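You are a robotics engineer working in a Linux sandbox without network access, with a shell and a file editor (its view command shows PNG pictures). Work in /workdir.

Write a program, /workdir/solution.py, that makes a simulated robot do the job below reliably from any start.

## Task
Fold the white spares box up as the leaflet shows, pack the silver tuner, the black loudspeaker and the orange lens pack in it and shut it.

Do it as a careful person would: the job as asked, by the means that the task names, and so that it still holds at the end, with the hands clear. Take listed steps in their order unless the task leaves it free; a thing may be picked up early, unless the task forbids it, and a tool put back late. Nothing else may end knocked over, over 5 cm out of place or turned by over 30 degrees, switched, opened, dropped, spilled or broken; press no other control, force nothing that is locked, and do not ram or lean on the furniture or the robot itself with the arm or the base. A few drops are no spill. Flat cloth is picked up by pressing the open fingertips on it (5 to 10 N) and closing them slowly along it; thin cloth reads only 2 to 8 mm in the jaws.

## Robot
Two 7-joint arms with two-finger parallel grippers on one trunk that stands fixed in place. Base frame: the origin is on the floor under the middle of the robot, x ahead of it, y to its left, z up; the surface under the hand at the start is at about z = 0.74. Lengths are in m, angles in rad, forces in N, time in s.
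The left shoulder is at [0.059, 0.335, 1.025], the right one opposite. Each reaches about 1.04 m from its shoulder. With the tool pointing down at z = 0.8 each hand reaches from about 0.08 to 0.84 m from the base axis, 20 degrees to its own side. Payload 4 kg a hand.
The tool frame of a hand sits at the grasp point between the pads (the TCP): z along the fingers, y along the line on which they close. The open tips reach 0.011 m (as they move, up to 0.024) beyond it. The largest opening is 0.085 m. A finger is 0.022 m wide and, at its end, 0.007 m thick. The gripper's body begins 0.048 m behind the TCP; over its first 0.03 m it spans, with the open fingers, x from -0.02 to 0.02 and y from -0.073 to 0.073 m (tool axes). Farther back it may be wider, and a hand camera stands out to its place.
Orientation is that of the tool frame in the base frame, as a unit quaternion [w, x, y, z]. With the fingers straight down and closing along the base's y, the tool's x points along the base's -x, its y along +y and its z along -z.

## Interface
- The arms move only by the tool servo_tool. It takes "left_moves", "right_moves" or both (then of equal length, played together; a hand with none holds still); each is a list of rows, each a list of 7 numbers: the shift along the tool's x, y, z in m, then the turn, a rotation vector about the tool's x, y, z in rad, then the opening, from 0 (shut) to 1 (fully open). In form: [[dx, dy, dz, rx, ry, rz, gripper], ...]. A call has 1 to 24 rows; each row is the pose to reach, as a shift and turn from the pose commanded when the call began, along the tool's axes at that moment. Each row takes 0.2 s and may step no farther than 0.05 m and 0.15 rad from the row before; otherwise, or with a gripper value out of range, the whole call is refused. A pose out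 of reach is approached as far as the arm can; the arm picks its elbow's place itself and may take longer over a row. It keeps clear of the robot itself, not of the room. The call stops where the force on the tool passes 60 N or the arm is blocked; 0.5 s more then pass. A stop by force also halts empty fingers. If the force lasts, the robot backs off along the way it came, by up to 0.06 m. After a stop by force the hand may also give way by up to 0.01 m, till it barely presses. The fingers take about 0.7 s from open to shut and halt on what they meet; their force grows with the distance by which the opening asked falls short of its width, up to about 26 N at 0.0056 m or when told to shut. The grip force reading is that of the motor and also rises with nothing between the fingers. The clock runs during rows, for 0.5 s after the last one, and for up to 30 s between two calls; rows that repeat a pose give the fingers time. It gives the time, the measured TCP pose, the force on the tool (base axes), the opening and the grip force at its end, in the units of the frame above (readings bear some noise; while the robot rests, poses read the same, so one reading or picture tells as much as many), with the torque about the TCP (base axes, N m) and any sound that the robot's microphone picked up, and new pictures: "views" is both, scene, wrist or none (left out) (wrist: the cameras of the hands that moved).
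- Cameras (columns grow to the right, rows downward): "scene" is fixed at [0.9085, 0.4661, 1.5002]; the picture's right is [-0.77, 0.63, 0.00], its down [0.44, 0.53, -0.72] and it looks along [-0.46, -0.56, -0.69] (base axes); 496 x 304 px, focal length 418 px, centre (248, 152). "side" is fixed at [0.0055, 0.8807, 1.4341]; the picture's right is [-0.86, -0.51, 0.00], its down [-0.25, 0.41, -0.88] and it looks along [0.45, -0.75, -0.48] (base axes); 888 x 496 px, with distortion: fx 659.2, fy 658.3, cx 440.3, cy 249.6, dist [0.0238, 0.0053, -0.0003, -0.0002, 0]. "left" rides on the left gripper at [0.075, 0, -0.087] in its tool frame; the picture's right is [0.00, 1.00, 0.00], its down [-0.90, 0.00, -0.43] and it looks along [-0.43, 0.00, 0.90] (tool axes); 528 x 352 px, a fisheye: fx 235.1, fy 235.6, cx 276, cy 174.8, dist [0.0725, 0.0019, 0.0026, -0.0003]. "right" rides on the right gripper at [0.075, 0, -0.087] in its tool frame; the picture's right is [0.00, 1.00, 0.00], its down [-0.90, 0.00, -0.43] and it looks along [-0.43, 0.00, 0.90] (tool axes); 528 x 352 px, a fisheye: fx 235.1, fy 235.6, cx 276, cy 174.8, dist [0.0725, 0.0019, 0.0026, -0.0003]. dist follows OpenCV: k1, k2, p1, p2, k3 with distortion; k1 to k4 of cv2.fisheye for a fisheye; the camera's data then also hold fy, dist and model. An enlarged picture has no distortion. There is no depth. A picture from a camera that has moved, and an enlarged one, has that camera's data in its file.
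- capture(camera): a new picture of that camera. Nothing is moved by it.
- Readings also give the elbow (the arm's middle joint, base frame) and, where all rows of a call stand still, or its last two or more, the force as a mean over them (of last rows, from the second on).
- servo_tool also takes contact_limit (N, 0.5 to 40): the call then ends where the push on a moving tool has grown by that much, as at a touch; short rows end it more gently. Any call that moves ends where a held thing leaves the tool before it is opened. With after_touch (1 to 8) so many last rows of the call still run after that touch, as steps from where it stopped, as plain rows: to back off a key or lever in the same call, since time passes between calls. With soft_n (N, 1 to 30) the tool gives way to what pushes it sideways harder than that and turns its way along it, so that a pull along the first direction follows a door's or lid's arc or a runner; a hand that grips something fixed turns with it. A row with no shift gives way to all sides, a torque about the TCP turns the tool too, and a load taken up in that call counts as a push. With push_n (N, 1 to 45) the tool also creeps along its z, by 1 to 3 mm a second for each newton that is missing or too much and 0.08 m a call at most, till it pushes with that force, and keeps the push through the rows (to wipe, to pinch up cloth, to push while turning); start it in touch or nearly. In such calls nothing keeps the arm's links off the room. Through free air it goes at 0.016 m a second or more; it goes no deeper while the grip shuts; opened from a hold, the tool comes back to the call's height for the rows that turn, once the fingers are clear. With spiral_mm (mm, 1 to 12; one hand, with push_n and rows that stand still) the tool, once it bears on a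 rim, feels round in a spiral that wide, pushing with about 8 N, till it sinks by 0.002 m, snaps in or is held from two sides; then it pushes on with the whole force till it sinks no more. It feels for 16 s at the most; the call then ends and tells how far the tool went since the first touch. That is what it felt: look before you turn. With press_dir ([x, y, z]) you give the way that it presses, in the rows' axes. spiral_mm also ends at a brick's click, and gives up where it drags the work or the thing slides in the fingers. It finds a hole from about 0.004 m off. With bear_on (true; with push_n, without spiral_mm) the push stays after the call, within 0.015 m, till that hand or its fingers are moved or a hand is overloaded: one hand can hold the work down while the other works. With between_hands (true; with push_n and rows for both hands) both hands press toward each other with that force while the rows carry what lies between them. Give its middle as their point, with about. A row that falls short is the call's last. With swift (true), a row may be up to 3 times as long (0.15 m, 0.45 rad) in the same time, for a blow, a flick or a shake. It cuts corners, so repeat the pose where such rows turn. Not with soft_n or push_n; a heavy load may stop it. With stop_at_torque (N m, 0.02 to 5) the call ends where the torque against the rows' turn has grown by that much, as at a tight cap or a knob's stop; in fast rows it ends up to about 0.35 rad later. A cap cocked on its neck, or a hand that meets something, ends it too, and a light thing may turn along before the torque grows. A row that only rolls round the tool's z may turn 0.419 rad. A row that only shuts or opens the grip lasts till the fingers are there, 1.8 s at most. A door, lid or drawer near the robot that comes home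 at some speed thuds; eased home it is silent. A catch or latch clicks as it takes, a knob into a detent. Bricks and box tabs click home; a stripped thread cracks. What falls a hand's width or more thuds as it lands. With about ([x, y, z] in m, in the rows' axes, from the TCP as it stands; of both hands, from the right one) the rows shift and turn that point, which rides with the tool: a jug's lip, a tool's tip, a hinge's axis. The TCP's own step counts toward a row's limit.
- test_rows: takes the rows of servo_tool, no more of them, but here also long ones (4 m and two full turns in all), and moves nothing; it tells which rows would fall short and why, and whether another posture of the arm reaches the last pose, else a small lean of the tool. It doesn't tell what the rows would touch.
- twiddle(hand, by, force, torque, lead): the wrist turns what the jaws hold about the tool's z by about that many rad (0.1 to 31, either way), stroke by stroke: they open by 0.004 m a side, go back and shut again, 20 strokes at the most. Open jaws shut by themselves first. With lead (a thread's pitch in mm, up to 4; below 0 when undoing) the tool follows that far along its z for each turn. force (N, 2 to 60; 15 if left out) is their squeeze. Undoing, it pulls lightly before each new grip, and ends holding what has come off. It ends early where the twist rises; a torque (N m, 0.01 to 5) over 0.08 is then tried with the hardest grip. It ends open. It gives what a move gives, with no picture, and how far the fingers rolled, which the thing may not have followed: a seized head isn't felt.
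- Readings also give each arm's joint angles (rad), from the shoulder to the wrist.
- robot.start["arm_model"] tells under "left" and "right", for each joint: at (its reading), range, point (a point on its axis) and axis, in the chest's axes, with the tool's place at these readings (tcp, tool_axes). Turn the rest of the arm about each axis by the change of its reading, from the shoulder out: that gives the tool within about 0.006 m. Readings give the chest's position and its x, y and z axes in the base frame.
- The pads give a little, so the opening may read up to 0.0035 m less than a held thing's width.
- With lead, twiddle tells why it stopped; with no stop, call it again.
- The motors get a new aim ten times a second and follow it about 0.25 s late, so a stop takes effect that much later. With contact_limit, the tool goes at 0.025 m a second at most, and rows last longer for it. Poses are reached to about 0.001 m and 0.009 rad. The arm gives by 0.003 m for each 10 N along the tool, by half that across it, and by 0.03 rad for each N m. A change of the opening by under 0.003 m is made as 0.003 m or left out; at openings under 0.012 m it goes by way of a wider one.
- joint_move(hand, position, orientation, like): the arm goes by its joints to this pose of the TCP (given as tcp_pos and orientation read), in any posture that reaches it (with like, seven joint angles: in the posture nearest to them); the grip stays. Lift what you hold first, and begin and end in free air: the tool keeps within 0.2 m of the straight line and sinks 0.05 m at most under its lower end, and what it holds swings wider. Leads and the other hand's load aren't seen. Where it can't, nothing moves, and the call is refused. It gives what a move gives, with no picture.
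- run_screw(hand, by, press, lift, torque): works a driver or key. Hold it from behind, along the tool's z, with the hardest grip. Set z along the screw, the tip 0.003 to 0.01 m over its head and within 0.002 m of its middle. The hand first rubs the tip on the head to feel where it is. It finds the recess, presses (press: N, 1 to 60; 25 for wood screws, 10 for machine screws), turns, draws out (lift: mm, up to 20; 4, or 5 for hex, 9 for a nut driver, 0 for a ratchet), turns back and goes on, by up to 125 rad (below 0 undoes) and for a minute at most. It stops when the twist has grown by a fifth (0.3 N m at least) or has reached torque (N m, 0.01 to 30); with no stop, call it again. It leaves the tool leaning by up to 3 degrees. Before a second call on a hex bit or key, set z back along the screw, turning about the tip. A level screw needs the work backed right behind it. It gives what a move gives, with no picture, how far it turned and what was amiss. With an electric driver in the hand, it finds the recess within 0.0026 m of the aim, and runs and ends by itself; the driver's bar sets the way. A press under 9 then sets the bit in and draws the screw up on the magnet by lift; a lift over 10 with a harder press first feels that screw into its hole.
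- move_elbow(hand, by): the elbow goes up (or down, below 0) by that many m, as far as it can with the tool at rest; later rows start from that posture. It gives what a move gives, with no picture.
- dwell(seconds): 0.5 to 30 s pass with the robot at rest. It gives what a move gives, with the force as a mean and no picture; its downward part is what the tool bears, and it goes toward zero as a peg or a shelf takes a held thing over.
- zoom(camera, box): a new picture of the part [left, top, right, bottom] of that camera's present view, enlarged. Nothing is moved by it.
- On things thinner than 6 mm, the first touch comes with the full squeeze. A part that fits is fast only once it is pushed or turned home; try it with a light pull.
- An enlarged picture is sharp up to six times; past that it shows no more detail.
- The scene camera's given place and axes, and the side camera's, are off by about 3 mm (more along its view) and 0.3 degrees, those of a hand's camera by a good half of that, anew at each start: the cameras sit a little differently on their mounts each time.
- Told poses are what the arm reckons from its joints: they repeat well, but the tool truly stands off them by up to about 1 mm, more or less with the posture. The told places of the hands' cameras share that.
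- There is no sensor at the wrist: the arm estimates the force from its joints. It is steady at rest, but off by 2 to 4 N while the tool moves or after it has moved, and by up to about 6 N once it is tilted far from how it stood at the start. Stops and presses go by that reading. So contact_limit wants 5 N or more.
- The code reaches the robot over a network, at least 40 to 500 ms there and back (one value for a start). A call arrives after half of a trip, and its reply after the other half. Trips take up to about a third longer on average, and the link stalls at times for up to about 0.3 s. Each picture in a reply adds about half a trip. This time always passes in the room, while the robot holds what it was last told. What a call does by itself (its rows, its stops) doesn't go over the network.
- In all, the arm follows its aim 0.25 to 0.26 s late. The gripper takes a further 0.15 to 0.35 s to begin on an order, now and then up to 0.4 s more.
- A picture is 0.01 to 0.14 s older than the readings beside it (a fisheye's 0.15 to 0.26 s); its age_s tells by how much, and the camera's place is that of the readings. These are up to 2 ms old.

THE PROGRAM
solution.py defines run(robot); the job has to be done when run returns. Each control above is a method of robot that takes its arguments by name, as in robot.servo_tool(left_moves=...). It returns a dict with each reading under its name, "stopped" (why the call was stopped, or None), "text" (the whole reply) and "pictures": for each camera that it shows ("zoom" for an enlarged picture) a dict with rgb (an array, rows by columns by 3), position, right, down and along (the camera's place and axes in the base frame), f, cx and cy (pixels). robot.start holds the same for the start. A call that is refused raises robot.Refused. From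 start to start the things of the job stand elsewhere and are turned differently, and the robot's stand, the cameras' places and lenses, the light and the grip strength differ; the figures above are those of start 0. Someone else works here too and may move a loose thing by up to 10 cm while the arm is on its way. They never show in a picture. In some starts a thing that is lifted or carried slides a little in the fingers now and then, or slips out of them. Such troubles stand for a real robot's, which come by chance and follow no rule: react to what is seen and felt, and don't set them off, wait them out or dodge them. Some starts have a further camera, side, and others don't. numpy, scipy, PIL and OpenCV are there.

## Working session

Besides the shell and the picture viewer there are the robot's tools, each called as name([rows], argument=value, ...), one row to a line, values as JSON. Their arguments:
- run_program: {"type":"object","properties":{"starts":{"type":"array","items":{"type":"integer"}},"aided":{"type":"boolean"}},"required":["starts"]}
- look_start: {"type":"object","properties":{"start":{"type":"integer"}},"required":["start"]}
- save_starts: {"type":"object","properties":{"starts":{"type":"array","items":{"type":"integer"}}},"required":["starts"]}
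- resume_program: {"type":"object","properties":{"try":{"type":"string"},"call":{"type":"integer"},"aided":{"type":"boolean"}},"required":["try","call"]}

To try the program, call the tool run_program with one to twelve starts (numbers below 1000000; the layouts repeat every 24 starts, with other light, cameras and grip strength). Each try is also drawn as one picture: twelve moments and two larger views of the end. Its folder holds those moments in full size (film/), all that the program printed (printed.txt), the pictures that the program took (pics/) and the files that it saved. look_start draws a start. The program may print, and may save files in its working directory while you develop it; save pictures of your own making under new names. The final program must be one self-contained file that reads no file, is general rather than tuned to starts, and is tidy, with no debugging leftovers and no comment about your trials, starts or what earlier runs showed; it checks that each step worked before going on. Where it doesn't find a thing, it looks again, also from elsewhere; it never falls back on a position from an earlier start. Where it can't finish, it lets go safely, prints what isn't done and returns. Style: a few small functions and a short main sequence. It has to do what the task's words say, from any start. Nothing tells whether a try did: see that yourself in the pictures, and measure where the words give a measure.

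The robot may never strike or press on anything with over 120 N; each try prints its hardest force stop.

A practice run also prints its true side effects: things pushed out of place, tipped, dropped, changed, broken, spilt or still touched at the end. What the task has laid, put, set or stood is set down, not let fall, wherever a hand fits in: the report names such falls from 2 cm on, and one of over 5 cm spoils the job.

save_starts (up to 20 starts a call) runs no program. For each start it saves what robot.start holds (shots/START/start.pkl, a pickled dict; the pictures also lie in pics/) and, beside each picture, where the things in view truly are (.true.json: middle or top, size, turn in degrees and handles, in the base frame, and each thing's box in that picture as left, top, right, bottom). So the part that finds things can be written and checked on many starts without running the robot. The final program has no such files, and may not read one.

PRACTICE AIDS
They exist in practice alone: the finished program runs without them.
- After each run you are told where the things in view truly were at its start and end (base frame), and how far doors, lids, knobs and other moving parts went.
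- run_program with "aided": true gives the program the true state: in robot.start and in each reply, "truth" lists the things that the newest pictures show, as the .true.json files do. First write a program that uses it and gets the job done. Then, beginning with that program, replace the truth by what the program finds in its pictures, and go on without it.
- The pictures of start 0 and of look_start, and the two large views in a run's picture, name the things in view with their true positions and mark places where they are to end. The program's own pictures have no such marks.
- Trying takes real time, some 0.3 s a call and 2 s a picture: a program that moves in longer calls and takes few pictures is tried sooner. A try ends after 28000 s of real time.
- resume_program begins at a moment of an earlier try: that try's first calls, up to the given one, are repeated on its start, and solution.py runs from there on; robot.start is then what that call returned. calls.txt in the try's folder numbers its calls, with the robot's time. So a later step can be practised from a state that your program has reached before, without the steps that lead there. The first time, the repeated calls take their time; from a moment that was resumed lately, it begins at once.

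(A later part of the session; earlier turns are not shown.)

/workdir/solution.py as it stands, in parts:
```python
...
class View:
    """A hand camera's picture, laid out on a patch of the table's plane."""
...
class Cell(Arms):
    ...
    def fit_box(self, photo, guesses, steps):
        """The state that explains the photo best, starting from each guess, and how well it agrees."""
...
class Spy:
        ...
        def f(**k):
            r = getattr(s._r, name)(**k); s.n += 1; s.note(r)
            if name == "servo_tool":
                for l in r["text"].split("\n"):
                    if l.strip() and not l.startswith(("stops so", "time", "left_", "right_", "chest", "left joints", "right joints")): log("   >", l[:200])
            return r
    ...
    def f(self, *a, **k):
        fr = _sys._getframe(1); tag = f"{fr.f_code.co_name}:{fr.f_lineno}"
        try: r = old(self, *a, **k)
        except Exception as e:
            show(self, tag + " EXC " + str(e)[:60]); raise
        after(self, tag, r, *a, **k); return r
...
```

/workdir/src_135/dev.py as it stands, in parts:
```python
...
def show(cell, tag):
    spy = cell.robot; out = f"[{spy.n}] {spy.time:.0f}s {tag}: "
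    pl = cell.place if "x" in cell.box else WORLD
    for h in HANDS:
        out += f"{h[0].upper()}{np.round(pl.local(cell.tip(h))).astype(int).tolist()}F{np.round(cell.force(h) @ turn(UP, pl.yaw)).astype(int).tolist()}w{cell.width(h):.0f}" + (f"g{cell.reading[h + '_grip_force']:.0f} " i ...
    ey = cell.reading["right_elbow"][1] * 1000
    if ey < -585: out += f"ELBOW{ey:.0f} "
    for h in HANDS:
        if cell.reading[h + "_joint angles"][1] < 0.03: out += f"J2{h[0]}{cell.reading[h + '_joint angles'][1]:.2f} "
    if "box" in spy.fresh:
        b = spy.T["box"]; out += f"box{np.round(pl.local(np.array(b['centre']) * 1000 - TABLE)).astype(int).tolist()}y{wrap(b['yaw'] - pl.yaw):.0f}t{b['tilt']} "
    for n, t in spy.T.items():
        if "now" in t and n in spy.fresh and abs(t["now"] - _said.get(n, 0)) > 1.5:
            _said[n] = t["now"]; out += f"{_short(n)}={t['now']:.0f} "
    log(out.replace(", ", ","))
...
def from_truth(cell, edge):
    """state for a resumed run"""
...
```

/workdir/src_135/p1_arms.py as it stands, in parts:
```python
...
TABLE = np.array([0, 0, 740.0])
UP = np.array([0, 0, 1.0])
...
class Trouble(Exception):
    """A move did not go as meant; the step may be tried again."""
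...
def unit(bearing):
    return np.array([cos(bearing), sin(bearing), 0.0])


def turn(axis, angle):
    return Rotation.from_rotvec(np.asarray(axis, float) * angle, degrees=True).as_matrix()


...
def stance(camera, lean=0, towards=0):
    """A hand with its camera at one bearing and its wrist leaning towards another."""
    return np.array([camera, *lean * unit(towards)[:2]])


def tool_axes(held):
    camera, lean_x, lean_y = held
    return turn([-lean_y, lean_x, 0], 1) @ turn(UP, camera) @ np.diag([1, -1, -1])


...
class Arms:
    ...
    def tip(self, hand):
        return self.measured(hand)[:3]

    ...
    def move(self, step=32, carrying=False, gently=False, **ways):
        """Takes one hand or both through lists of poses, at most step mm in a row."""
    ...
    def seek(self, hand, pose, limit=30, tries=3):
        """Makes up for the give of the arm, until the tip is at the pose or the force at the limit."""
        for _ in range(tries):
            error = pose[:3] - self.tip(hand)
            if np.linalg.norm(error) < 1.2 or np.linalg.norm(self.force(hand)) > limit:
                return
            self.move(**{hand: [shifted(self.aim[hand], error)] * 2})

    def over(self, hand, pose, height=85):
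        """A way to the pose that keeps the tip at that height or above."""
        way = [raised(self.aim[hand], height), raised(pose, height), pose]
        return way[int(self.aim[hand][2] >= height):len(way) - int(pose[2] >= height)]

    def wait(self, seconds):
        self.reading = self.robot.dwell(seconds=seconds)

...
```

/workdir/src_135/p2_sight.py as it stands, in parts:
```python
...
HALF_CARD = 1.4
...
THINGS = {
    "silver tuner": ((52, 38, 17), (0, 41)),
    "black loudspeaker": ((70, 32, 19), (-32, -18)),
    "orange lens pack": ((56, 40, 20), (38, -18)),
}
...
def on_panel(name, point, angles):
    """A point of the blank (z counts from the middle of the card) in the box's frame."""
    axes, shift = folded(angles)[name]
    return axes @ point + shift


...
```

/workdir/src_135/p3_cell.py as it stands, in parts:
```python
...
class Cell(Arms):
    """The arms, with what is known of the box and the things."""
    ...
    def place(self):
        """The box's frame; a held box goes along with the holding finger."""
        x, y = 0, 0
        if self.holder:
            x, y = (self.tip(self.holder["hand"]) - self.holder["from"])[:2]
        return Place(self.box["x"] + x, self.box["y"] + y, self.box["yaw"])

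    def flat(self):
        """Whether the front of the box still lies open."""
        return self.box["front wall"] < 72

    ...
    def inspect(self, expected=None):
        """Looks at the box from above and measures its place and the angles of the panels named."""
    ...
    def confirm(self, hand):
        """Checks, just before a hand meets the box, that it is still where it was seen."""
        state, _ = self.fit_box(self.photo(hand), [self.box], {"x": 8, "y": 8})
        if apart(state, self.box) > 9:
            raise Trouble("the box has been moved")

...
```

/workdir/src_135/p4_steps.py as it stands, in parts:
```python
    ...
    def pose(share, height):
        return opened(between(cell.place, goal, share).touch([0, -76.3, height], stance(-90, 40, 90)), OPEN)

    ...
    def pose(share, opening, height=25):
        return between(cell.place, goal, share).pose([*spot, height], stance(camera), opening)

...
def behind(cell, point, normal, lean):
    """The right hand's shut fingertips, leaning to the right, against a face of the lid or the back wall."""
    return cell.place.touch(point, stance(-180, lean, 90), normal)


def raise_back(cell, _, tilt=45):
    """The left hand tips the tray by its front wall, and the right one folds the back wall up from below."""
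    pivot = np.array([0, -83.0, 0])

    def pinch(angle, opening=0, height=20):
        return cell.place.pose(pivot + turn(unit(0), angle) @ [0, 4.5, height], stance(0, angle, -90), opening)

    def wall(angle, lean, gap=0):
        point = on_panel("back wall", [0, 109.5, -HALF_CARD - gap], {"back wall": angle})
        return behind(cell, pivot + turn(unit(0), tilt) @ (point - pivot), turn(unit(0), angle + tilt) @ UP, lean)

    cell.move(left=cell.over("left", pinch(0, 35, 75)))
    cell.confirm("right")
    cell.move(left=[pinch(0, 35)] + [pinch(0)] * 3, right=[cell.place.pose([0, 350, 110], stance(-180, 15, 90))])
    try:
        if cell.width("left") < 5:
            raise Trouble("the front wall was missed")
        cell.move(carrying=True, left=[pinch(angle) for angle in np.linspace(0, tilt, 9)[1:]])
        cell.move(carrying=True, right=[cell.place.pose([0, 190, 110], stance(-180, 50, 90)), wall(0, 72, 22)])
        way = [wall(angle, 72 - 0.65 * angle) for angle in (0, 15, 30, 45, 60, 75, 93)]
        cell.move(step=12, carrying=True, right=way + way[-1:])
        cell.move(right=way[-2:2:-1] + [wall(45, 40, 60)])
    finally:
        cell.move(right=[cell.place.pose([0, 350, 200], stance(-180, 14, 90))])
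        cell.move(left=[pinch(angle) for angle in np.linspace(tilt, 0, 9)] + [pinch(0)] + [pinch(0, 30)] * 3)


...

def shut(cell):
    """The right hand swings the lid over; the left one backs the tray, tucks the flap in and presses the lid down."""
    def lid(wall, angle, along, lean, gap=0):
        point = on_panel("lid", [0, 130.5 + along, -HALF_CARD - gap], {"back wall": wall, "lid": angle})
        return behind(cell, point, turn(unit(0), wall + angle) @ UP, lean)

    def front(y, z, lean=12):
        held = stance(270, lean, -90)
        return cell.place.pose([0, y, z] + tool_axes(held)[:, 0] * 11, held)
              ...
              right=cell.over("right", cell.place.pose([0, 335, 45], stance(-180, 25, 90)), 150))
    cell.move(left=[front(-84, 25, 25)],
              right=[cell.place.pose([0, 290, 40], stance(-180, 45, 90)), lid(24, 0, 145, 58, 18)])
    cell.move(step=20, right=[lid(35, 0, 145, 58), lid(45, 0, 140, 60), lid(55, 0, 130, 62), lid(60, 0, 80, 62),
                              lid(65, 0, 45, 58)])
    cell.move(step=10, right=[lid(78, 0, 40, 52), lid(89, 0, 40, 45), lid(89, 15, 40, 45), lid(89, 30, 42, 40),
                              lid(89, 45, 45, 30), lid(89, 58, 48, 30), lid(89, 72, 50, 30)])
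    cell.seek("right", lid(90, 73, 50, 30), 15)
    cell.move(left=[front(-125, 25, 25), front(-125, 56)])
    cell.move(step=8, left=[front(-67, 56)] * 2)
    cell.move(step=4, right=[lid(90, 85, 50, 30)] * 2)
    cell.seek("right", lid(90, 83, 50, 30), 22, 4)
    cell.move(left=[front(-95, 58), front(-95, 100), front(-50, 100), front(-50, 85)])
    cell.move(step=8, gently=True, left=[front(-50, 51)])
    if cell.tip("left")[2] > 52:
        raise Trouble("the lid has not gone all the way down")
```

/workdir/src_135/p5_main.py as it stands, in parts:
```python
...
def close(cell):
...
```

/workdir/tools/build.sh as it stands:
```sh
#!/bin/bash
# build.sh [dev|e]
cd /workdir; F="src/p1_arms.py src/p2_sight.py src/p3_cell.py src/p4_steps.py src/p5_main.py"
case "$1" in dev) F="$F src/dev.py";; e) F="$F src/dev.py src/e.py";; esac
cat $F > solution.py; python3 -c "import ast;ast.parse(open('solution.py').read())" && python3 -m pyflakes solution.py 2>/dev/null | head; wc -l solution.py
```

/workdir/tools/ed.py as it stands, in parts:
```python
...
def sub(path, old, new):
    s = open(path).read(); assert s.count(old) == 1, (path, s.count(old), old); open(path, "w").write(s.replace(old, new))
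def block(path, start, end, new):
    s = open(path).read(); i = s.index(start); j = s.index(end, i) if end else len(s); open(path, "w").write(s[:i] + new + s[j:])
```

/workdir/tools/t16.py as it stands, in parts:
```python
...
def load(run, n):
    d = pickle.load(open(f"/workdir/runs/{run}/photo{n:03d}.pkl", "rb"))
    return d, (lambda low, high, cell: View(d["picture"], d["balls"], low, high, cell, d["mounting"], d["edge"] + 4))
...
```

```bash
cd /workdir && d=$(ls -d runs/138_*); grep FIT $d/log.txt; ls $d; python3 - <<'EOF'
from PIL import Image
ims=[Image.open(f'/workdir/runs/135_start93/pics/{n}_right.png') for n in (333,341,349,369)]
W=Image.new('RGB',(1056,704))
for i,m in enumerate(ims): W.paste(m,((i%2)*528,(i//2)*352))
W.save('/workdir/m93.png')
EOF
```

```text
[7] FIT inspect:566 q0.73 at 503.9,59.8,171.8 err 0.9,0.8,-0.4 BW 16(24) L 12(-1) F 43(53) 
[10] FIT inspect:566 q0.72 at 503.4,59.5,172.0 BW 21(24) L 3(-1) F 48(53) 
[13] FIT inspect:566 q0.75 at 504.1,60.5,172.0 BW 22(24) L 2(-1) F 46(53) 
calls.txt
film
film.png
fit007.png
fit010.png
fit013.png
log.txt
photo007.pkl
photo010.pkl
photo013.pkl
pics
printed.txt
solution.py
```

View /workdir/m93.png

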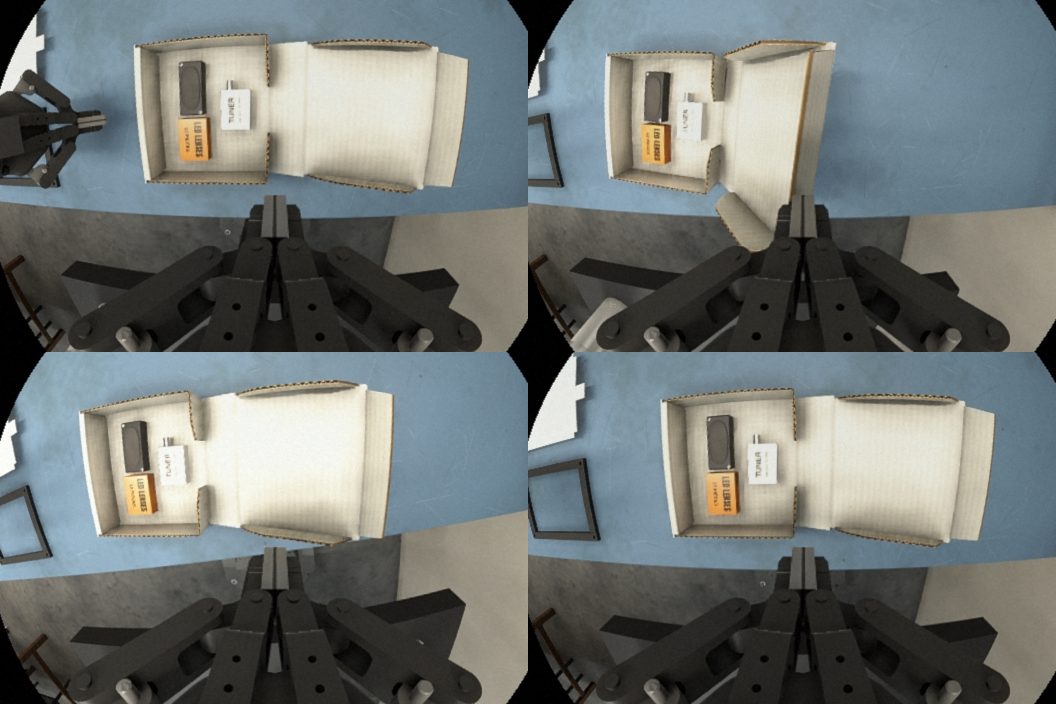

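```bash
cd /workdir && python3 - <<'EOF'
import sys; sys.path.insert(0,'tools')
from ed import *
sub(A, '''    def wait(self, seconds):
''', '''    def raise_elbow(self, hand):
        """A high elbow keeps off the wall at the table's end when the hand leans far over."""
        self.reading = self.robot.move_elbow(hand=hand, by=0.1)

    def wait(self, seconds):
''')
sub(S, '''            raise Trouble("the front wall was missed")
''', '''            raise Trouble("the front wall was missed")
        cell.raise_elbow("right")
''')
block(S, 'def shut(cell):', '    cell.move(left=[front(-125, 25, 25), front(-125, 56)])', '''def on_lid_back(cell, wall, angle, along, lean, gap=0):
    """The right hand against the outside of the lid, that far along it from its crease."""
    point = on_panel("lid", [0, 130.5 + along, -HALF_CARD - gap], {"back wall": wall, "lid": angle})
    return behind(cell, point, turn(unit(0), wall + angle) @ UP, lean)


def swing_lid(cell):
    """The right hand gets under the lid and swings it over the tray; where that fails, it backs out again."""
    def way(*stations):
        return [on_lid_back(cell, *station) for station in stations]

    try:
        cell.move(right=[cell.place.pose([0, 290, 40], stance(-180, 45, 90))] + way((24, 0, 145, 58, 18)))
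        cell.move(step=20, right=way((35, 0, 145, 58), (45, 0, 140, 60), (55, 0, 130, 62), (60, 0, 80, 62),
                                     (65, 0, 45, 58)))
        cell.move(step=10, right=way((78, 0, 40, 52), (89, 0, 40, 45), (89, 15, 40, 45), (89, 30, 42, 40),
                                     (89, 45, 45, 30), (89, 58, 48, 30), (89, 72, 50, 30)))
        cell.seek("right", on_lid_back(cell, 90, 73, 50, 30), 15)
    except Trouble:
        cell.move(right=[cell.place.pose([0, 350, z], stance(-180, 15, 90)) for z in (80, 200)])
        raise


def shut(cell):
    """The right hand swings the lid over; the left one backs the tray, tucks the flap in and presses the lid down."""
    def front(y, z, lean=12):
        held = stance(270, lean, -90)
        return cell.place.pose([0, y, z] + tool_axes(held)[:, 0] * 11, held)

    cell.move(left=cell.over("left", front(-112, 70, 25)))
    cell.confirm("right")
    cell.move(left=[front(-108, 25, 25)],
              right=cell.over("right", cell.place.pose([0, 335, 45], stance(-180, 25, 90)), 150))
    cell.move(left=[front(-84, 25, 25)])
    cell.raise_elbow("right")
    swing_lid(cell)
''')
EOF
cat tools/ed.py; sed -n '/^def on_lid_back/,$p' src/p4_steps.py
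```

```text
A, V, C, S, M, D = ["/workdir/src/" + n for n in ("p1_arms.py", "p2_sight.py", "p3_cell.py", "p4_steps.py", "p5_main.py", "dev.py")]
def sub(path, old, new):
    s = open(path).read(); assert s.count(old) == 1, (path, s.count(old), old); open(path, "w").write(s.replace(old, new))
def block(path, start, end, new):
    s = open(path).read(); i = s.index(start); j = s.index(end, i) if end else len(s); open(path, "w").write(s[:i] + new + s[j:])
def on_lid_back(cell, wall, angle, along, lean, gap=0):
    """The right hand against the outside of the lid, that far along it from its crease."""
    point = on_panel("lid", [0, 130.5 + along, -HALF_CARD - gap], {"back wall": wall, "lid": angle})
    return behind(cell, point, turn(unit(0), wall + angle) @ UP, lean)


def swing_lid(cell):
    """The right hand gets under the lid and swings it over the tray; where that fails, it backs out again."""
    def way(*stations):
        return [on_lid_back(cell, *station) for station in stations]

    try:
        cell.move(right=[cell.place.pose([0, 290, 40], stance(-180, 45, 90))] + way((24, 0, 145, 58, 18)))
        cell.move(step=20, right=way((35, 0, 145, 58), (45, 0, 140, 60), (55, 0, 130, 62), (60, 0, 80, 62),
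                                     (65, 0, 45, 58)))
        cell.move(step=10, right=way((78, 0, 40, 52), (89, 0, 40, 45), (89, 15, 40, 45), (89, 30, 42, 40),
                                     (89, 45, 45, 30), (89, 58, 48, 30), (89, 72, 50, 30)))
        cell.seek("right", on_lid_back(cell, 90, 73, 50, 30), 15)
    except Trouble:
        cell.move(right=[cell.place.pose([0, 350, z], stance(-180, 15, 90)) for z in (80, 200)])
        raise


def shut(cell):
    """The right hand swings the lid over; the left one backs the tray, tucks the flap in and presses the lid down."""
    def front(y, z, lean=12):
        held = stance(270, lean, -90)
        return cell.place.pose([0, y, z] + tool_axes(held)[:, 0] * 11, held)

    cell.move(left=cell.over("left", front(-112, 70, 25)))
    cell.confirm("right")
    cell.move(left=[front(-108, 25, 25)],
              right=cell.over("right", cell.place.pose([0, 335, 45], stance(-180, 25, 90)), 150))
    cell.move(left=[front(-84, 25, 25)])
    cell.raise_elbow("right")
    swing_lid(cell)
    cell.move(left=[front(-125, 25, 25), front(-125, 56)])
    cell.move(step=8, left=[front(-67, 56)] * 2)
    cell.move(step=4, right=[lid(90, 85, 50, 30)] * 2)
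    cell.seek("right", lid(90, 83, 50, 30), 22, 4)
    cell.move(left=[front(-95, 58), front(-95, 100), front(-50, 100), front(-50, 85)])
    cell.move(step=8, gently=True, left=[front(-50, 51)])
    if cell.tip("left")[2] > 52:
        raise Trouble("the lid has not gone all the way down")
```

```bash
cd /workdir && python3 - <<'EOF'
import sys; sys.path.insert(0,'tools')
from ed import *
sub(S, 'right=[lid(90, 85, 50, 30)] * 2', 'right=[on_lid_back(cell, 90, 85, 50, 30)] * 2')
sub(S, 'cell.seek("right", lid(90, 83, 50, 30), 22, 4)', 'cell.seek("right", on_lid_back(cell, 90, 83, 50, 30), 22, 4)')
sub(D, '''    if ey < -585: out += f"ELBOW{ey:.0f} "''', '''    if ey < -500: out += f"ELBOW{ey:.0f} "''')
EOF
cat > src/e.py <<'EOF'
_mv = Arms.move
_plan = [1, 2, 3]   # interrupt the swing after its first, second, third move
def _move(self, *a, **k):
    fr = _sys._getframe(1)
    _mv(self, *a, **k)
    if fr.f_code.co_name == "swing_lid" and _plan and _sys.exc_info()[0] is None:
        _move.n += 1
        if _move.n == _plan[0]:
            _plan.pop(0); _move.n = 0; raise Trouble("test interruption")
_move.n = 0
Arms.move = _move
def run(robot):
    cell = Cell(robot); from_truth(cell, 350); cell.end = -690; cell.packed = set(THINGS)
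    cell.box.update({"back wall": 23, "lid": 0, "flap": 52, "near wing": 98, "far wing": 98})
    close(cell); print("closed")
EOF
sh tools/build.sh e
```

```text
1402 solution.py
```

resume_program(try="135_start93", call=287, aided=true)

```text
start 93: the program crashed; ended at 773 s after 55 calls; force stops 0; side effects: sb box flap is still touched; picture: runs/139_start93/film.png
truly, at the start (base frame, m): white spares box middle [0.553, -0.108, 0.741], turned -166.0 degrees; silver tuner middle [0.447, 0.189, 0.748], turned 74.0 degrees; white spares box inside top [0.553, -0.11, 0.743], turned -166.0 degrees; black loudspeaker middle [0.66, 0.108, 0.749], turned 68.0 degrees; orange lens pack middle [0.591, 0.275, 0.75], turned -152.0 degrees; white spares box right back ear middle [0.471, -0.238, 0.741], turned to 0.0 degrees (shut 90.0, open 0.0); white spares box back wall middle [0.579, -0.211, 0.741], turned to -0.0 degrees (shut 90.0, open 0.0); white spares box right side middle [0.445, -0.136, 0.741], turned to 0.0 degrees (shut 90.0, open 0.0); white spares box right lid wing middle [0.507, -0.337, 0.741], turned to 0.0 degrees (shut 90.0, open 0.0); white spares box lid middle [0.604, -0.309, 0.741], turned to 0.0 degrees (shut 90.0, open 0.0); white spares box left back ear middle [0.686, -0.184, 0.741], turned to 0.0 degrees (shut 90.0, open 0.0); white spares box right front ear middle [0.419, -0.032, 0.741], turned to -0.0 degrees (shut 90.0, open 0.0); white spares box left side middle [0.661, -0.081, 0.741], turned to 0.0 degrees (shut 90.0, open 0.0); white spares box front wall middle [0.527, -0.005, 0.741], turned to -0.0 degrees (shut 90.0, open 0.0); white spares box left lid wing middle [0.702, -0.288, 0.741], turned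 to 0.0 degrees (shut 90.0, open 0.0); black panel frame middle [0.466, 0.465, 0.744], turned -90.0 degrees
truly, at the end (base frame, m): white spares box middle [0.508, 0.04, 0.741], turned 180.0 degrees; silver tuner middle [0.515, 0.002, 0.751], turned -1.0 degrees; white spares box inside top [0.508, 0.039, 0.743], turned 180.0 degrees; black loudspeaker middle [0.539, 0.06, 0.752], turned -1.0 degrees; orange lens pack middle [0.472, 0.06, 0.753], turned 179.0 degrees; white spares box lid flap middle [0.507, -0.104, 0.938], turned to 53.2 degrees (shut 90.0, open 0.0); white spares box right lid wing middle [0.428, -0.079, 0.857], turned to 99.0 degrees (shut 90.0, open 0.0); white spares box lid middle [0.507, -0.097, 0.849], turned to 32.8 degrees (shut 90.0, open 0.0); white spares box left lid wing middle [0.586, -0.08, 0.857], turned to 99.5 degrees (shut 90.0, open 0.0); white spares box right back ear middle [0.449, -0.038, 0.766], turned to 88.7 degrees (shut 90.0, open 0.0); black panel frame middle [0.466, 0.465, 0.744], turned -90.0 degrees; white spares box back wall middle [0.508, -0.059, 0.758], turned to 42.5 degrees (shut 90.0, open 0.0); white spares box left back ear middle [0.567, -0.039, 0.766], turned to 88.7 degrees (shut 90.0, open 0.0); small diffuser middle [0.646, 0.455, 0.761], turned -90.0 degrees; white spares box wall top middle [0.509, 0.119, 0.79], turned to 93.5 degrees (shut 90.0, open 0.0); white spares box right side middle [0.422, 0.041, 0.766], turned to 90.2 degrees (shut 90.0, open 0.0)
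truly, parts that move: white spares box right back ear turns from 90 (shut) to 0 (open) degrees: 0 at the start, 0 to 90.1 on the way, 88.7 at the end; white spares box back wall turns from 90 (shut) to 0 (open) degrees: -0 at the start, -0 to 90.5 on the way, 42.5 at the end; white spares box right side turns from 90 (shut) to 0 (open) degrees: 0 at the start, 0 to 90.3 on the way, 90.2 at the end; white spares box right lid wing turns from 90 (shut) to 0 (open) degrees: 0 at the start, 0 to 99.2 on the way, 99 at the end; white spares box lid turns from 90 (shut) to 0 (open) degrees: 0 at the start, -0.9 to 67.6 on the way, 32.8 at the end; white spares box left back ear turns from 90 (shut) to 0 (open) degrees: 0 at the start, 0 to 90.1 on the way, 88.7 at the end; white spares box right front ear turns from 90 (shut) to 0 (open) degrees: -0 at the start, -0 to -0 on the way, -0 at the end; white spares box left side turns from 90 (shut) to 0 (open) degrees: 0 at the start, 0 to 90.5 on the way, 90.5 at the end
shut: test interruption
shut: test interruption
shut: test interruption
Traceback (most recent call last):
  File "solution.py", line 1402, in run
    close(cell); print("closed")
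    ~~~~~^^^^^^
  File "solution.py", line 1262, in close
    cell.inspect({"back wall": 88, "lid": 92, "flap": 88})
    ~~~~~~~~~~~~^^^^^^^^^^^^^^^^^^^^^^^^^^^^^^^^^^^^^^^^^^
  File "solution.py", line 577, in inspect
    raise Unfinished("the box cannot be made out")
<run_path>.Unfinished: the box cannot be made out
```

```bash
cd /workdir && d=$(ls -d runs/139_*); cut -c1-190 $d/log.txt | grep -v "inspect:\|settle\|let_go"
```

```text
resumed {'base': 0, 'front wall': 89, 'wall top': 93, 'inner wall': 87, 'back wall': 24, 'lid': -1, 'flap': 53, 'near side': 90, 'near front ear': 90, 'near back ear': 88, 'near wing': 99, '
[5] 648s _move:1392: L[1,-76,60]F[-1,-1,0]w0 R[49,90,200]F[0,-1,0]w0 box[0,0,1]y0t0 WT=93 FW=89 IW=87 NS=90 FS=90 NW=99 NBE=88 BW=24 F=53 FBE=88 
[6] 651s _move:1392: L[0,-76,51]F[7,-7,41]w0 R[49,90,200]F[0,-1,0]w0 box[-1,0,1]y0t0 
[7] 653s _move:1392: L[0,-75,90]F[-1,-1,-1]w0 R[49,90,201]F[0,-1,0]w0 box[-1,0,1]y0t0 
[9] 662s _move:1392: L[0,-122,65]F[-1,0,3]w0 R[49,90,201]F[-1,-1,0]w0 box[-1,0,1]y0t0 
[10] FIT confirm:581 q0.70 at 507.9,36.0,179.8 err 0.3,0.2,0.0 
[11] 666s _move:1392: L[0,-118,21]F[-1,0,3]w0 R[1,334,45]F[2,1,1]w0 ELBOW-517 box[-1,0,1]y0t0 FW=100 
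[12] 668s _move:1392: L[0,-94,20]F[-1,-1,1]w0 R[1,334,45]F[2,1,1]w0 ELBOW-516 box[-1,0,1]y0t0 
[14] 672s _move:1392: L[0,-94,21]F[0,0,1]w0 R[0,270,57]F[6,0,2]w0 ELBOW-578 box[-1,0,1]y0t0 
[15] 675s _move:1392: L[0,-94,21]F[0,0,2]w0 R[0,350,200]F[2,2,0]w0 box[-1,0,1]y0t0 
[16] 677s _move:1392: L[0,-93,91]F[-1,1,0]w0 R[0,350,199]F[2,0,1]w0 box[-1,0,1]y0t0 
[18] 685s _move:1392: L[1,-270,150]F[-1,1,1]w0 R[48,170,200]F[1,-1,0]w0 box[-1,0,1]y0t0 
[22] 696s _move:1392: L[0,-122,65]F[0,0,2]w0 R[49,172,200]F[1,-1,1]w0 box[0,2,1]y0t0 FFE=90 
[23] FIT confirm:581 q0.71 at 507.9,37.8,179.8 err 0.2,1.9,-0.1 
[24] 700s _move:1392: L[-1,-119,20]F[-1,1,2]w0 R[2,335,44]F[3,0,0]w0 box[0,2,1]y0t0 
[25] 701s _move:1392: L[0,-94,19]F[-1,0,1]w0 R[2,335,44]F[3,0,0]w0 box[0,2,1]y0t0 
[27] 705s _move:1392: L[0,-94,20]F[-1,0,1]w0 R[2,271,56]F[5,0,2]w0 ELBOW-521 box[0,2,1]y0t0 
[28] 708s _move:1392: L[-1,-94,20]F[-1,-1,1]w0 R[1,126,79]F[5,2,3]w0 box[0,-1,1]y0t0 L=4 BW=62 
[29] 712s _move:1392: L[0,-94,20]F[-1,1,0]w0 R[1,350,199]F[0,0,0]w0 box[0,0,1]y-1t0 L=-0 BW=27 
[30] 714s _move:1392: L[-1,-94,90]F[-1,0,1]w0 R[2,351,198]F[2,1,0]w0 box[0,0,1]y-1t0 
[32] 723s _move:1392: L[-1,-270,150]F[-1,2,0]w0 R[49,170,199]F[-1,0,-1]w0 box[0,0,1]y-1t0 
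[36] 734s _move:1392: L[0,-122,65]F[0,0,2]w0 R[48,172,199]F[-1,-1,1]w0 box[0,2,1]y-0t0 
[37] FIT confirm:581 q0.70 at 508.4,39.8,179.3 err 0.8,1.6,-0.1 
[38] 738s _move:1392: L[1,-118,20]F[-1,0,2]w0 R[0,335,45]F[2,0,1]w0 box[0,2,1]y-0t0 
[39] 739s _move:1392: L[1,-94,20]F[0,0,0]w0 R[0,335,46]F[2,1,1]w0 box[0,2,1]y-0t0 
[41] 742s _move:1392: L[1,-94,21]F[0,0,0]w0 R[-1,271,57]F[6,0,1]w0 ELBOW-516 box[0,2,1]y-0t0 
[42] 746s _move:1392: L[1,-94,21]F[0,-1,0]w0 R[0,126,80]F[6,1,1]w0 box[0,-1,2]y1t0 L=4 BW=62 
[43] 750s _move:1392: L[0,-95,21]F[1,-2,1]w0 R[0,31,71]F[3,2,2]w0 box[0,-2,1]y1t0 NBE=90 L=68 BW=90 FBE=90 
[44] 753s _move:1392: L[1,-94,21]F[0,0,1]w0 R[0,351,201]F[2,0,0]w0 box[0,0,1]y1t0 L=31 BW=42 
[45] 755s _move:1392: L[1,-95,91]F[0,1,1]w0 R[0,351,202]F[1,1,1]w0 box[0,0,1]y1t0 
[47] 763s _move:1392: L[0,-270,150]F[-2,2,0]w0 R[49,170,200]F[-1,0,0]w0 box[0,0,1]y1t0 
[50] 767s _move:1392: L[0,-270,149]F[-2,1,1]w0 R[41,170,200]F[0,1,0]w0 box[-9,20,1]y1t0 L=33 
[53] 771s _move:1392: L[0,-270,151]F[-2,1,1]w0 R[42,170,200]F[0,0,1]w0 box[-9,20,1]y1t0 
```

```bash
cd /workdir && python3 - <<'EOF'
import sys; sys.path.insert(0,'tools')
from ed import *
block(C, '        middle = 70 if self.flat()', '    def aside', '''        swung = self.box["lid"] > 15
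        middle = 70 if self.flat() else 170 if "flap" in panels or swung else 90
        lean = np.clip((self.box["x"] - 480) / 3.5, 6, 22)
        return self.place.pose([20 + 3.6 * lean, middle, 280 if swung else 200], stance(-180, lean, 0))

''')
EOF
sed -i 's/^_plan = .*/_plan = [3, 3]/' src/e.py; sh tools/build.sh e
```

```text
1403 solution.py
```

resume_program(try="135_start93", call=287, aided=true)

```text
start 93: the program ran to its end; ended at 796 s after 64 calls; force stops 0; side effects: none; picture: runs/140_start93/film.png
truly, at the start (base frame, m): white spares box middle [0.553, -0.108, 0.741], turned -166.0 degrees; silver tuner middle [0.447, 0.189, 0.748], turned 74.0 degrees; white spares box inside top [0.553, -0.11, 0.743], turned -166.0 degrees; black loudspeaker middle [0.66, 0.108, 0.749], turned 68.0 degrees; orange lens pack middle [0.591, 0.275, 0.75], turned -152.0 degrees; white spares box right back ear middle [0.471, -0.238, 0.741], turned to 0.0 degrees (shut 90.0, open 0.0); white spares box back wall middle [0.579, -0.211, 0.741], turned to -0.0 degrees (shut 90.0, open 0.0); white spares box right side middle [0.445, -0.136, 0.741], turned to 0.0 degrees (shut 90.0, open 0.0); white spares box right lid wing middle [0.507, -0.337, 0.741], turned to 0.0 degrees (shut 90.0, open 0.0); white spares box lid middle [0.604, -0.309, 0.741], turned to 0.0 degrees (shut 90.0, open 0.0); white spares box left back ear middle [0.686, -0.184, 0.741], turned to 0.0 degrees (shut 90.0, open 0.0); white spares box right front ear middle [0.419, -0.032, 0.741], turned to -0.0 degrees (shut 90.0, open 0.0); white spares box left side middle [0.661, -0.081, 0.741], turned to 0.0 degrees (shut 90.0, open 0.0); white spares box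 front wall middle [0.527, -0.005, 0.741], turned to -0.0 degrees (shut 90.0, open 0.0); white spares box left lid wing middle [0.702, -0.288, 0.741], turned to 0.0 degrees (shut 90.0, open 0.0); black panel frame middle [0.466, 0.465, 0.744], turned -90.0 degrees
truly, at the end (base frame, m): white spares box middle [0.502, 0.055, 0.741], turned 179.0 degrees; silver tuner middle [0.508, 0.016, 0.751], turned -1.0 degrees; white spares box inside top [0.502, 0.053, 0.743], turned 179.0 degrees; black loudspeaker middle [0.533, 0.074, 0.752], turned -1.0 degrees; orange lens pack middle [0.465, 0.074, 0.753], turned 179.0 degrees; black panel frame middle [0.466, 0.465, 0.744], turned -90.0 degrees; white spares box wall top middle [0.502, 0.134, 0.79], turned to 93.3 degrees (shut 90.0, open 0.0); white spares box front wall middle [0.502, 0.137, 0.766], turned to 89.4 degrees (shut 90.0, open 0.0); small diffuser middle [0.646, 0.455, 0.761], turned -90.0 degrees; white spares box inner wall middle [0.502, 0.13, 0.766], turned to 85.9 degrees (shut 90.0, open 0.0); white spares box lid flap middle [0.502, 0.125, 0.765], turned to 85.4 degrees (shut 90.0, open 0.0); plate rest middle [0.646, 0.455, 0.75], turned -90.0 degrees; white spares box right back ear middle [0.442, -0.023, 0.766], turned to 89.5 degrees (shut 90.0, open 0.0); white spares box back wall middle [0.501, -0.028, 0.766], turned to 87.6 degrees (shut 90.0, open 0.0); white spares box lid middle [0.502, 0.048, 0.788], turned to 94.3 degrees (shut 90.0, open 0.0); white spares box left back ear middle [0.56, -0.024, 0.766], turned to 89.5 degrees (shut 90.0, open 0.0)
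truly, parts that move: white spares box right back ear turns from 90 (shut) to 0 (open) degrees: 0 at the start, 0 to 90.1 on the way, 89.5 at the end; white spares box back wall turns from 90 (shut) to 0 (open) degrees: -0 at the start, -0 to 90.5 on the way, 87.6 at the end; white spares box right side turns from 90 (shut) to 0 (open) degrees: 0 at the start, 0 to 90.3 on the way, 90.2 at the end; white spares box right lid wing turns from 90 (shut) to 0 (open) degrees: 0 at the start, 0 to 99.2 on the way, 98.8 at the end; white spares box lid turns from 90 (shut) to 0 (open) degrees: 0 at the start, -1 to 94.3 on the way, 94.3 at the end; white spares box left back ear turns from 90 (shut) to 0 (open) degrees: 0 at the start, 0 to 90.1 on the way, 89.5 at the end; white spares box right front ear turns from 90 (shut) to 0 (open) degrees: -0 at the start, -0 to -0 on the way, -0 at the end; white spares box left side turns from 90 (shut) to 0 (open) degrees: 0 at the start, 0 to 90.5 on the way, 90.5 at the end
shut: test interruption
shut: test interruption
closed
```

```bash
cd /workdir && d=$(ls -d runs/140_*); cut -c1-170 $d/log.txt | grep -v "settle\|let_go"
```

```text
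resumed {'base': 0, 'front wall': 89, 'wall top': 93, 'inner wall': 87, 'back wall': 24, 'lid': -1, 'flap': 53, 'near side': 90, 'near front ear': 90, 'near back ear': 88
[5] 648s _move:1393: L[1,-76,60]F[-1,-1,0]w0 R[49,90,200]F[0,-1,0]w0 box[0,0,1]y0t0 WT=93 FW=89 IW=87 NS=90 FS=90 NW=99 NBE=88 BW=24 F=53 FBE=88 
[6] 651s _move:1393: L[0,-76,51]F[7,-7,41]w0 R[49,90,200]F[0,-1,0]w0 box[-1,0,1]y0t0 
[7] 653s _move:1393: L[1,-76,90]F[-1,-1,-2]w0 R[49,90,201]F[0,-1,1]w0 box[-1,0,1]y0t0 
[9] 662s _move:1393: L[0,-122,65]F[-1,0,3]w0 R[49,90,201]F[0,-1,0]w0 box[-1,0,1]y0t0 
[10] FIT confirm:582 q0.71 at 507.9,36.0,179.8 err 0.3,0.2,0.0 
[11] 666s _move:1393: L[0,-118,21]F[-1,0,3]w0 R[1,334,45]F[2,1,1]w0 ELBOW-516 box[-1,0,1]y0t0 FW=100 
[12] 668s _move:1393: L[-1,-94,20]F[-1,0,1]w0 R[1,335,45]F[2,1,1]w0 ELBOW-516 box[-1,0,1]y0t0 
[14] 672s _move:1393: L[0,-93,21]F[-1,0,1]w0 R[1,270,57]F[6,0,1]w0 ELBOW-581 box[-1,0,1]y0t0 
[15] 675s _move:1393: L[0,-94,21]F[-1,0,1]w0 R[1,126,80]F[6,3,1]w0 ELBOW-513 box[-1,-1,2]y0t0 L=4 BW=62 
[16] 679s _move:1393: L[0,-95,20]F[-1,-2,1]w0 R[0,30,72]F[3,3,1]w0 box[-1,-2,1]y0t0 NBE=90 L=67 BW=90 FBE=90 
[17] 683s _move:1393: L[0,-93,20]F[-1,0,1]w0 R[1,350,200]F[1,1,-1]w0 box[0,-1,1]y0t0 L=30 BW=42 
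[18] 684s _move:1393: L[0,-94,90]F[-1,0,1]w0 R[1,350,200]F[2,0,0]w0 box[0,0,1]y0t0 
[20] 693s _move:1393: L[-1,-270,150]F[-2,1,0]w0 R[49,170,280]F[1,1,0]w0 box[0,0,1]y0t0 
[22] FIT inspect:571 q0.62 at 507.4,35.5,179.8 BW 47 L 24(30) F 97(52) 
[24] 704s _move:1393: L[1,-122,65]F[1,-1,3]w0 R[48,169,280]F[0,-1,0]w0 box[0,0,1]y0t0 
[25] FIT confirm:582 q0.61 at 507.4,36.0,179.8 err -0.1,-0.1,-0.0 
[26] 708s _move:1393: L[0,-118,20]F[-1,0,1]w0 R[-1,335,45]F[2,0,1]w0 box[0,0,1]y0t0 
[27] 709s _move:1393: L[0,-95,20]F[0,1,1]w0 R[-1,334,45]F[2,0,1]w0 box[0,0,1]y0t0 
[29] 712s _move:1393: L[0,-94,20]F[-1,1,1]w0 R[-1,270,57]F[6,1,2]w0 ELBOW-549 box[0,0,1]y0t0 
[30] 716s _move:1393: L[1,-94,20]F[0,0,1]w0 R[-1,126,80]F[6,1,3]w0 box[0,0,1]y0t0 BW=48 
[31] 719s _move:1393: L[0,-95,20]F[-1,-1,1]w0 R[-2,30,72]F[3,3,2]w0 box[0,-2,1]y0t0 L=68 BW=90 
[32] 724s _move:1393: L[0,-94,20]F[-1,1,1]w0 R[-1,349,200]F[2,0,1]w0 box[0,-1,1]y0t0 BW=45 
[33] 726s _move:1393: L[1,-94,89]F[-2,0,0]w0 R[-1,349,200]F[1,1,1]w0 box[0,-1,1]y0t0 
[35] 734s _move:1393: L[0,-270,150]F[-1,0,1]w0 R[48,169,279]F[0,0,-1]w0 box[0,-1,1]y0t0 L=33 
[37] FIT inspect:571 q0.43 at 507.9,34.0,179.3 BW 15 L 70(33) F 103(52) 
[38] 739s _move:1393: L[1,-270,150]F[-1,1,-1]w0 R[42,170,281]F[0,0,0]w0 box[-6,16,1]y0t0 
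[40] FIT inspect:571 q0.49 at 506.4,50.8,179.8 BW 47 L 24(33) F 97(52) 
[42] 750s _move:1393: L[-1,-122,65]F[0,1,3]w0 R[48,168,281]F[1,0,1]w0 box[-1,14,1]y0t0 
[43] FIT confirm:582 q0.46 at 506.9,50.3,179.8 err -0.5,13.6,0.2 
[44] 754s _move:1393: L[-1,-118,20]F[-1,1,2]w0 R[-1,336,45]F[3,-1,1]w0 box[-1,14,1]y0t0 
[45] 755s _move:1393: L[-1,-94,20]F[0,-1,1]w0 R[-1,335,46]F[2,-1,2]w0 box[-1,14,1]y0t0 
[47] 758s _move:1393: L[0,-94,20]F[0,0,1]w0 R[-2,270,57]F[4,1,2]w0 ELBOW-526 box[-1,14,1]y0t0 
[48] 762s _move:1393: L[0,-94,20]F[0,0,1]w0 R[-1,127,80]F[6,1,1]w0 box[-1,14,1]y0t0 L=35 BW=55 
[49] 766s _move:1393: L[0,-94,21]F[0,-1,1]w0 R[-1,31,72]F[3,3,3]w0 box[0,-1,1]y0t0 L=68 BW=90 
[50] 767s _move:1393: L[0,-94,21]F[0,-1,1]w0 R[0,29,70]F[1,2,4]w0 box[0,-1,1]y0t0 L=70 
[51] 769s _move:1393: L[0,-136,54]F[0,0,0]w0 R[0,29,70]F[2,1,3]w0 box[0,-1,1]y0t0 
[52] 772s _move:1393: L[0,-79,53]F[0,-4,0]w0 R[-1,30,74]F[5,6,10]w0 box[-1,-1,1]y0t0 L=64 F=95 
[53] 773s _move:1393: L[-1,-79,53]F[0,-4,0]w0 R[-1,27,64]F[5,4,9]w0 box[-1,-1,1]y0t0 L=77 F=108 
[54] 775s _move:1393: L[-1,-79,53]F[0,-4,0]w0 R[-1,27,62]F[5,5,11]w0 box[-1,-1,1]y0t0 L=78 
[55] 776s _move:1393: L[-1,-79,53]F[0,-4,0]w0 R[-1,27,62]F[3,5,11]w0 box[-1,-1,1]y0t0 
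[56] 777s _move:1393: L[0,-79,53]F[1,-4,0]w0 R[-1,27,61]F[1,4,10]w0 box[-1,-1,1]y0t0 
[57] 779s _move:1393: L[0,-79,53]F[1,-4,0]w0 R[-1,27,61]F[1,5,10]w0 box[0,-1,1]y0t0 
[58] 781s _move:1393: L[-1,-60,83]F[0,-1,1]w0 R[4,24,57]F[4,1,3]w0 box[4,-4,1]y-1t0 L=87 F=92 
[59] 783s _move:1393: L[-1,-60,49]F[-1,0,1]w0 R[4,24,56]F[4,0,2]w0 box[4,-4,1]y-1t0 L=94 BW=88 F=85 
[60] 785s _move:1393: L[-2,-60,90]F[-2,0,-1]w0 R[3,24,89]F[3,1,1]w0 box[4,-4,1]y-1t0 
[62] 794s _move:1393: L[-1,-270,150]F[0,2,2]w0 R[46,170,279]F[0,-1,0]w0 box[4,-4,1]y-1t0 
[64] FIT inspect:571 q0.68 at 503.1,55.3,179.3 err 1.5,0.3,-0.3 BW 93(88) L 82(94) F 92(85) 
```

```bash
cd /workdir && python3 - <<'EOF'
from PIL import Image
import glob
d=glob.glob('/workdir/runs/140_*')[0]
ims=[Image.open(f'{d}/fit{n:03d}.png') for n in (22,37,40)]
print([m.size for m in ims])
W=Image.new('RGB',(max(m.size[0] for m in ims),sum(m.size[1] for m in ims))); y=0
for m in ims: W.paste(m,(0,y)); y+=m.size[1]
W.thumbnail((1000,1100)); W.save('/workdir/m93.png')
EOF
for f in runs/1[23]*/log.txt; do grep "FIT inspect" $f | grep " L " | tail -1 | sed 's/.*q\(0...\).*BW \([0-9]*\).* L \([0-9]*\).*/\1:\2+\3/'; done | tr '\n' ' '
```

```text
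[(740, 396), (676, 376), (744, 397)]
0.71:112+92 0.67:85+92 0.66:86+92 0.71:82+92 0.69:87+92 0.66:83+92 0.63:87+92 0.67:85+92 0.66:84+98 0.67:83+92 0.65:112+92 0.64:86+92 0.67:100+92 0.66:86+92 0.71:86+92 0.65:85+92 0.71:88+92 0.71:85+92 0.73:86+90 0.67:85+92 0.75:22+2 0.41:30+39 
```

View /workdir/m93.png

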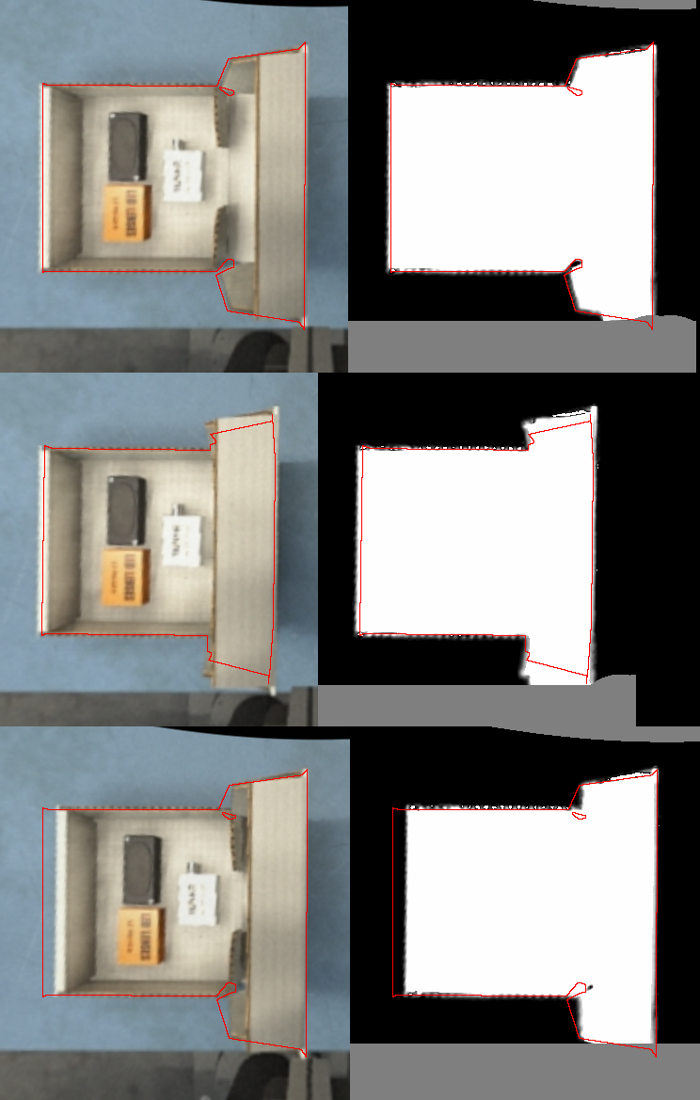

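```bash
cd /workdir && sh tools/build.sh >/dev/null && cat > /tmp/t.py <<'EOF'
import pickle,glob,sys
sys.path.insert(0,'/workdir')
from solution import *
def test(f, expected, before):
    p=pickle.load(open(f,'rb')); c=Cell.__new__(Cell); c.edge=p['edge']
    photo=lambda low,high,cell: View(p['picture'],p['balls'],low,high,cell,p['mounting'],c.edge+4)
    b={**p['box'],**before}; tp=p['place'] or (507.6,36.0,179.8); b.update(x=tp[0]+2,y=tp[1]-3,yaw=tp[2]+1)
    steps={"x":4,"y":4,"yaw":2,**dict.fromkeys(expected,12)}
    shapes=[{**b,**{k:b[k]+s*(expected[k]-b[k]) for k in expected}} for s in (1,.5,0)]
    s,q=c.fit_box(photo,shapes,steps)
    print(f[-22:],f"q{q:.2f} err {s['x']-tp[0]:.1f} {s['y']-tp[1]:.1f} {s['yaw']-tp[2]:.1f}",[round(s[k]) for k in ("back wall","lid","flap")],[round(p['truth'][k]['now']) for k in ("back wall","lid","flap")])
OPENED={"back wall":23,"lid":0,"flap":52}
for exp in ({"back wall":88,"lid":70,"flap":53},{"back wall":75,"lid":66,"flap":53},{"back wall":66,"lid":64,"flap":53}):
    print(exp)
    for n in (22,37,40,64): test(glob.glob(f'/workdir/runs/140_*/photo{n:03d}.pkl')[0],exp,OPENED)
EOF
python3 /tmp/t.py
```

```text
{'back wall': 88, 'lid': 70, 'flap': 53}
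0_start93/photo022.pkl q0.62 err 0.0 -1.0 0.0 [47, 24, 100] [42, 30, 52]
0_start93/photo037.pkl q0.61 err 0.0 -1.0 -0.5 [44, 35, 56] [45, 33, 52]
0_start93/photo040.pkl q0.66 err -0.2 0.2 -0.1 [44, 34, 73] [45, 33, 52]
0_start93/photo064.pkl q0.67 err 1.5 1.0 -0.5 [106, 82, 41] [88, 94, 85]
{'back wall': 75, 'lid': 66, 'flap': 53}
0_start93/photo022.pkl q0.62 err 0.0 -1.0 0.0 [47, 24, 100] [42, 30, 52]
0_start93/photo037.pkl q0.50 err -0.5 14.8 0.0 [47, 24, 62] [45, 33, 52]
0_start93/photo040.pkl q0.50 err 0.0 15.0 -0.2 [47, 24, 76] [45, 33, 52]
0_start93/photo064.pkl q0.63 err 1.2 -2.5 -0.5 [98, 78, 65] [88, 94, 85]
{'back wall': 66, 'lid': 64, 'flap': 53}
0_start93/photo022.pkl q0.62 err 0.0 -1.0 0.0 [47, 24, 97] [42, 30, 52]
0_start93/photo037.pkl q0.70 err 0.0 2.5 -0.2 [44, 32, 60] [45, 33, 52]
0_start93/photo040.pkl q0.69 err -1.0 2.5 0.0 [44, 32, 76] [45, 33, 52]
0_start93/photo064.pkl q0.59 err 1.0 -4.0 -0.5 [99, 76, 77] [88, 94, 85]
```

```bash
cd /workdir && python3 - <<'EOF'
import sys; sys.path.insert(0,'tools')
from ed import *
block(C, '        swung = self.box', '    def aside', '''        middle = 70 if self.flat() else 170 if "flap" in panels or self.box["lid"] > 15 else 90
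        height = 280 if 15 < self.box["lid"] < 75 else 200
        lean = np.clip((self.box["x"] - 480) / 3.5, 6, 22)
        return self.place.pose([20 + 3.6 * lean, middle, height], stance(-180, lean, 0))

''')
sub(M, '''        cell.inspect({"back wall": 88, "lid": 92, "flap": 88})
''', '''        cell.inspect({"back wall": 88, "lid": 92 if pressed else 70, "flap": 88 if pressed else 52})
''')
EOF
cat > src/e.py <<'EOF'
def el(cell, tag):
    h = "right"
    print(tag, cell.reading["time"], "tip", np.round(cell.tip(h)), "elbow", np.round(np.array(cell.reading[h + "_elbow"]) * 1000 - TABLE), np.round(cell.reading[h + "_joint angles"], 2).tolist())
def run(robot):
    cell = Cell(robot); from_truth(cell, 350)
    cell.move(right=cell.over("right", cell.place.pose([0, 335, 45], stance(-180, 25, 90)), 150)); el(cell, "start")
    for by in (0.3, 0.3, 0.3):
        r = cell.robot.move_elbow(hand="right", by=by); cell.reading = r; el(cell, f"up{by}")
EOF
sh tools/build.sh e
```

```text
1396 solution.py
```

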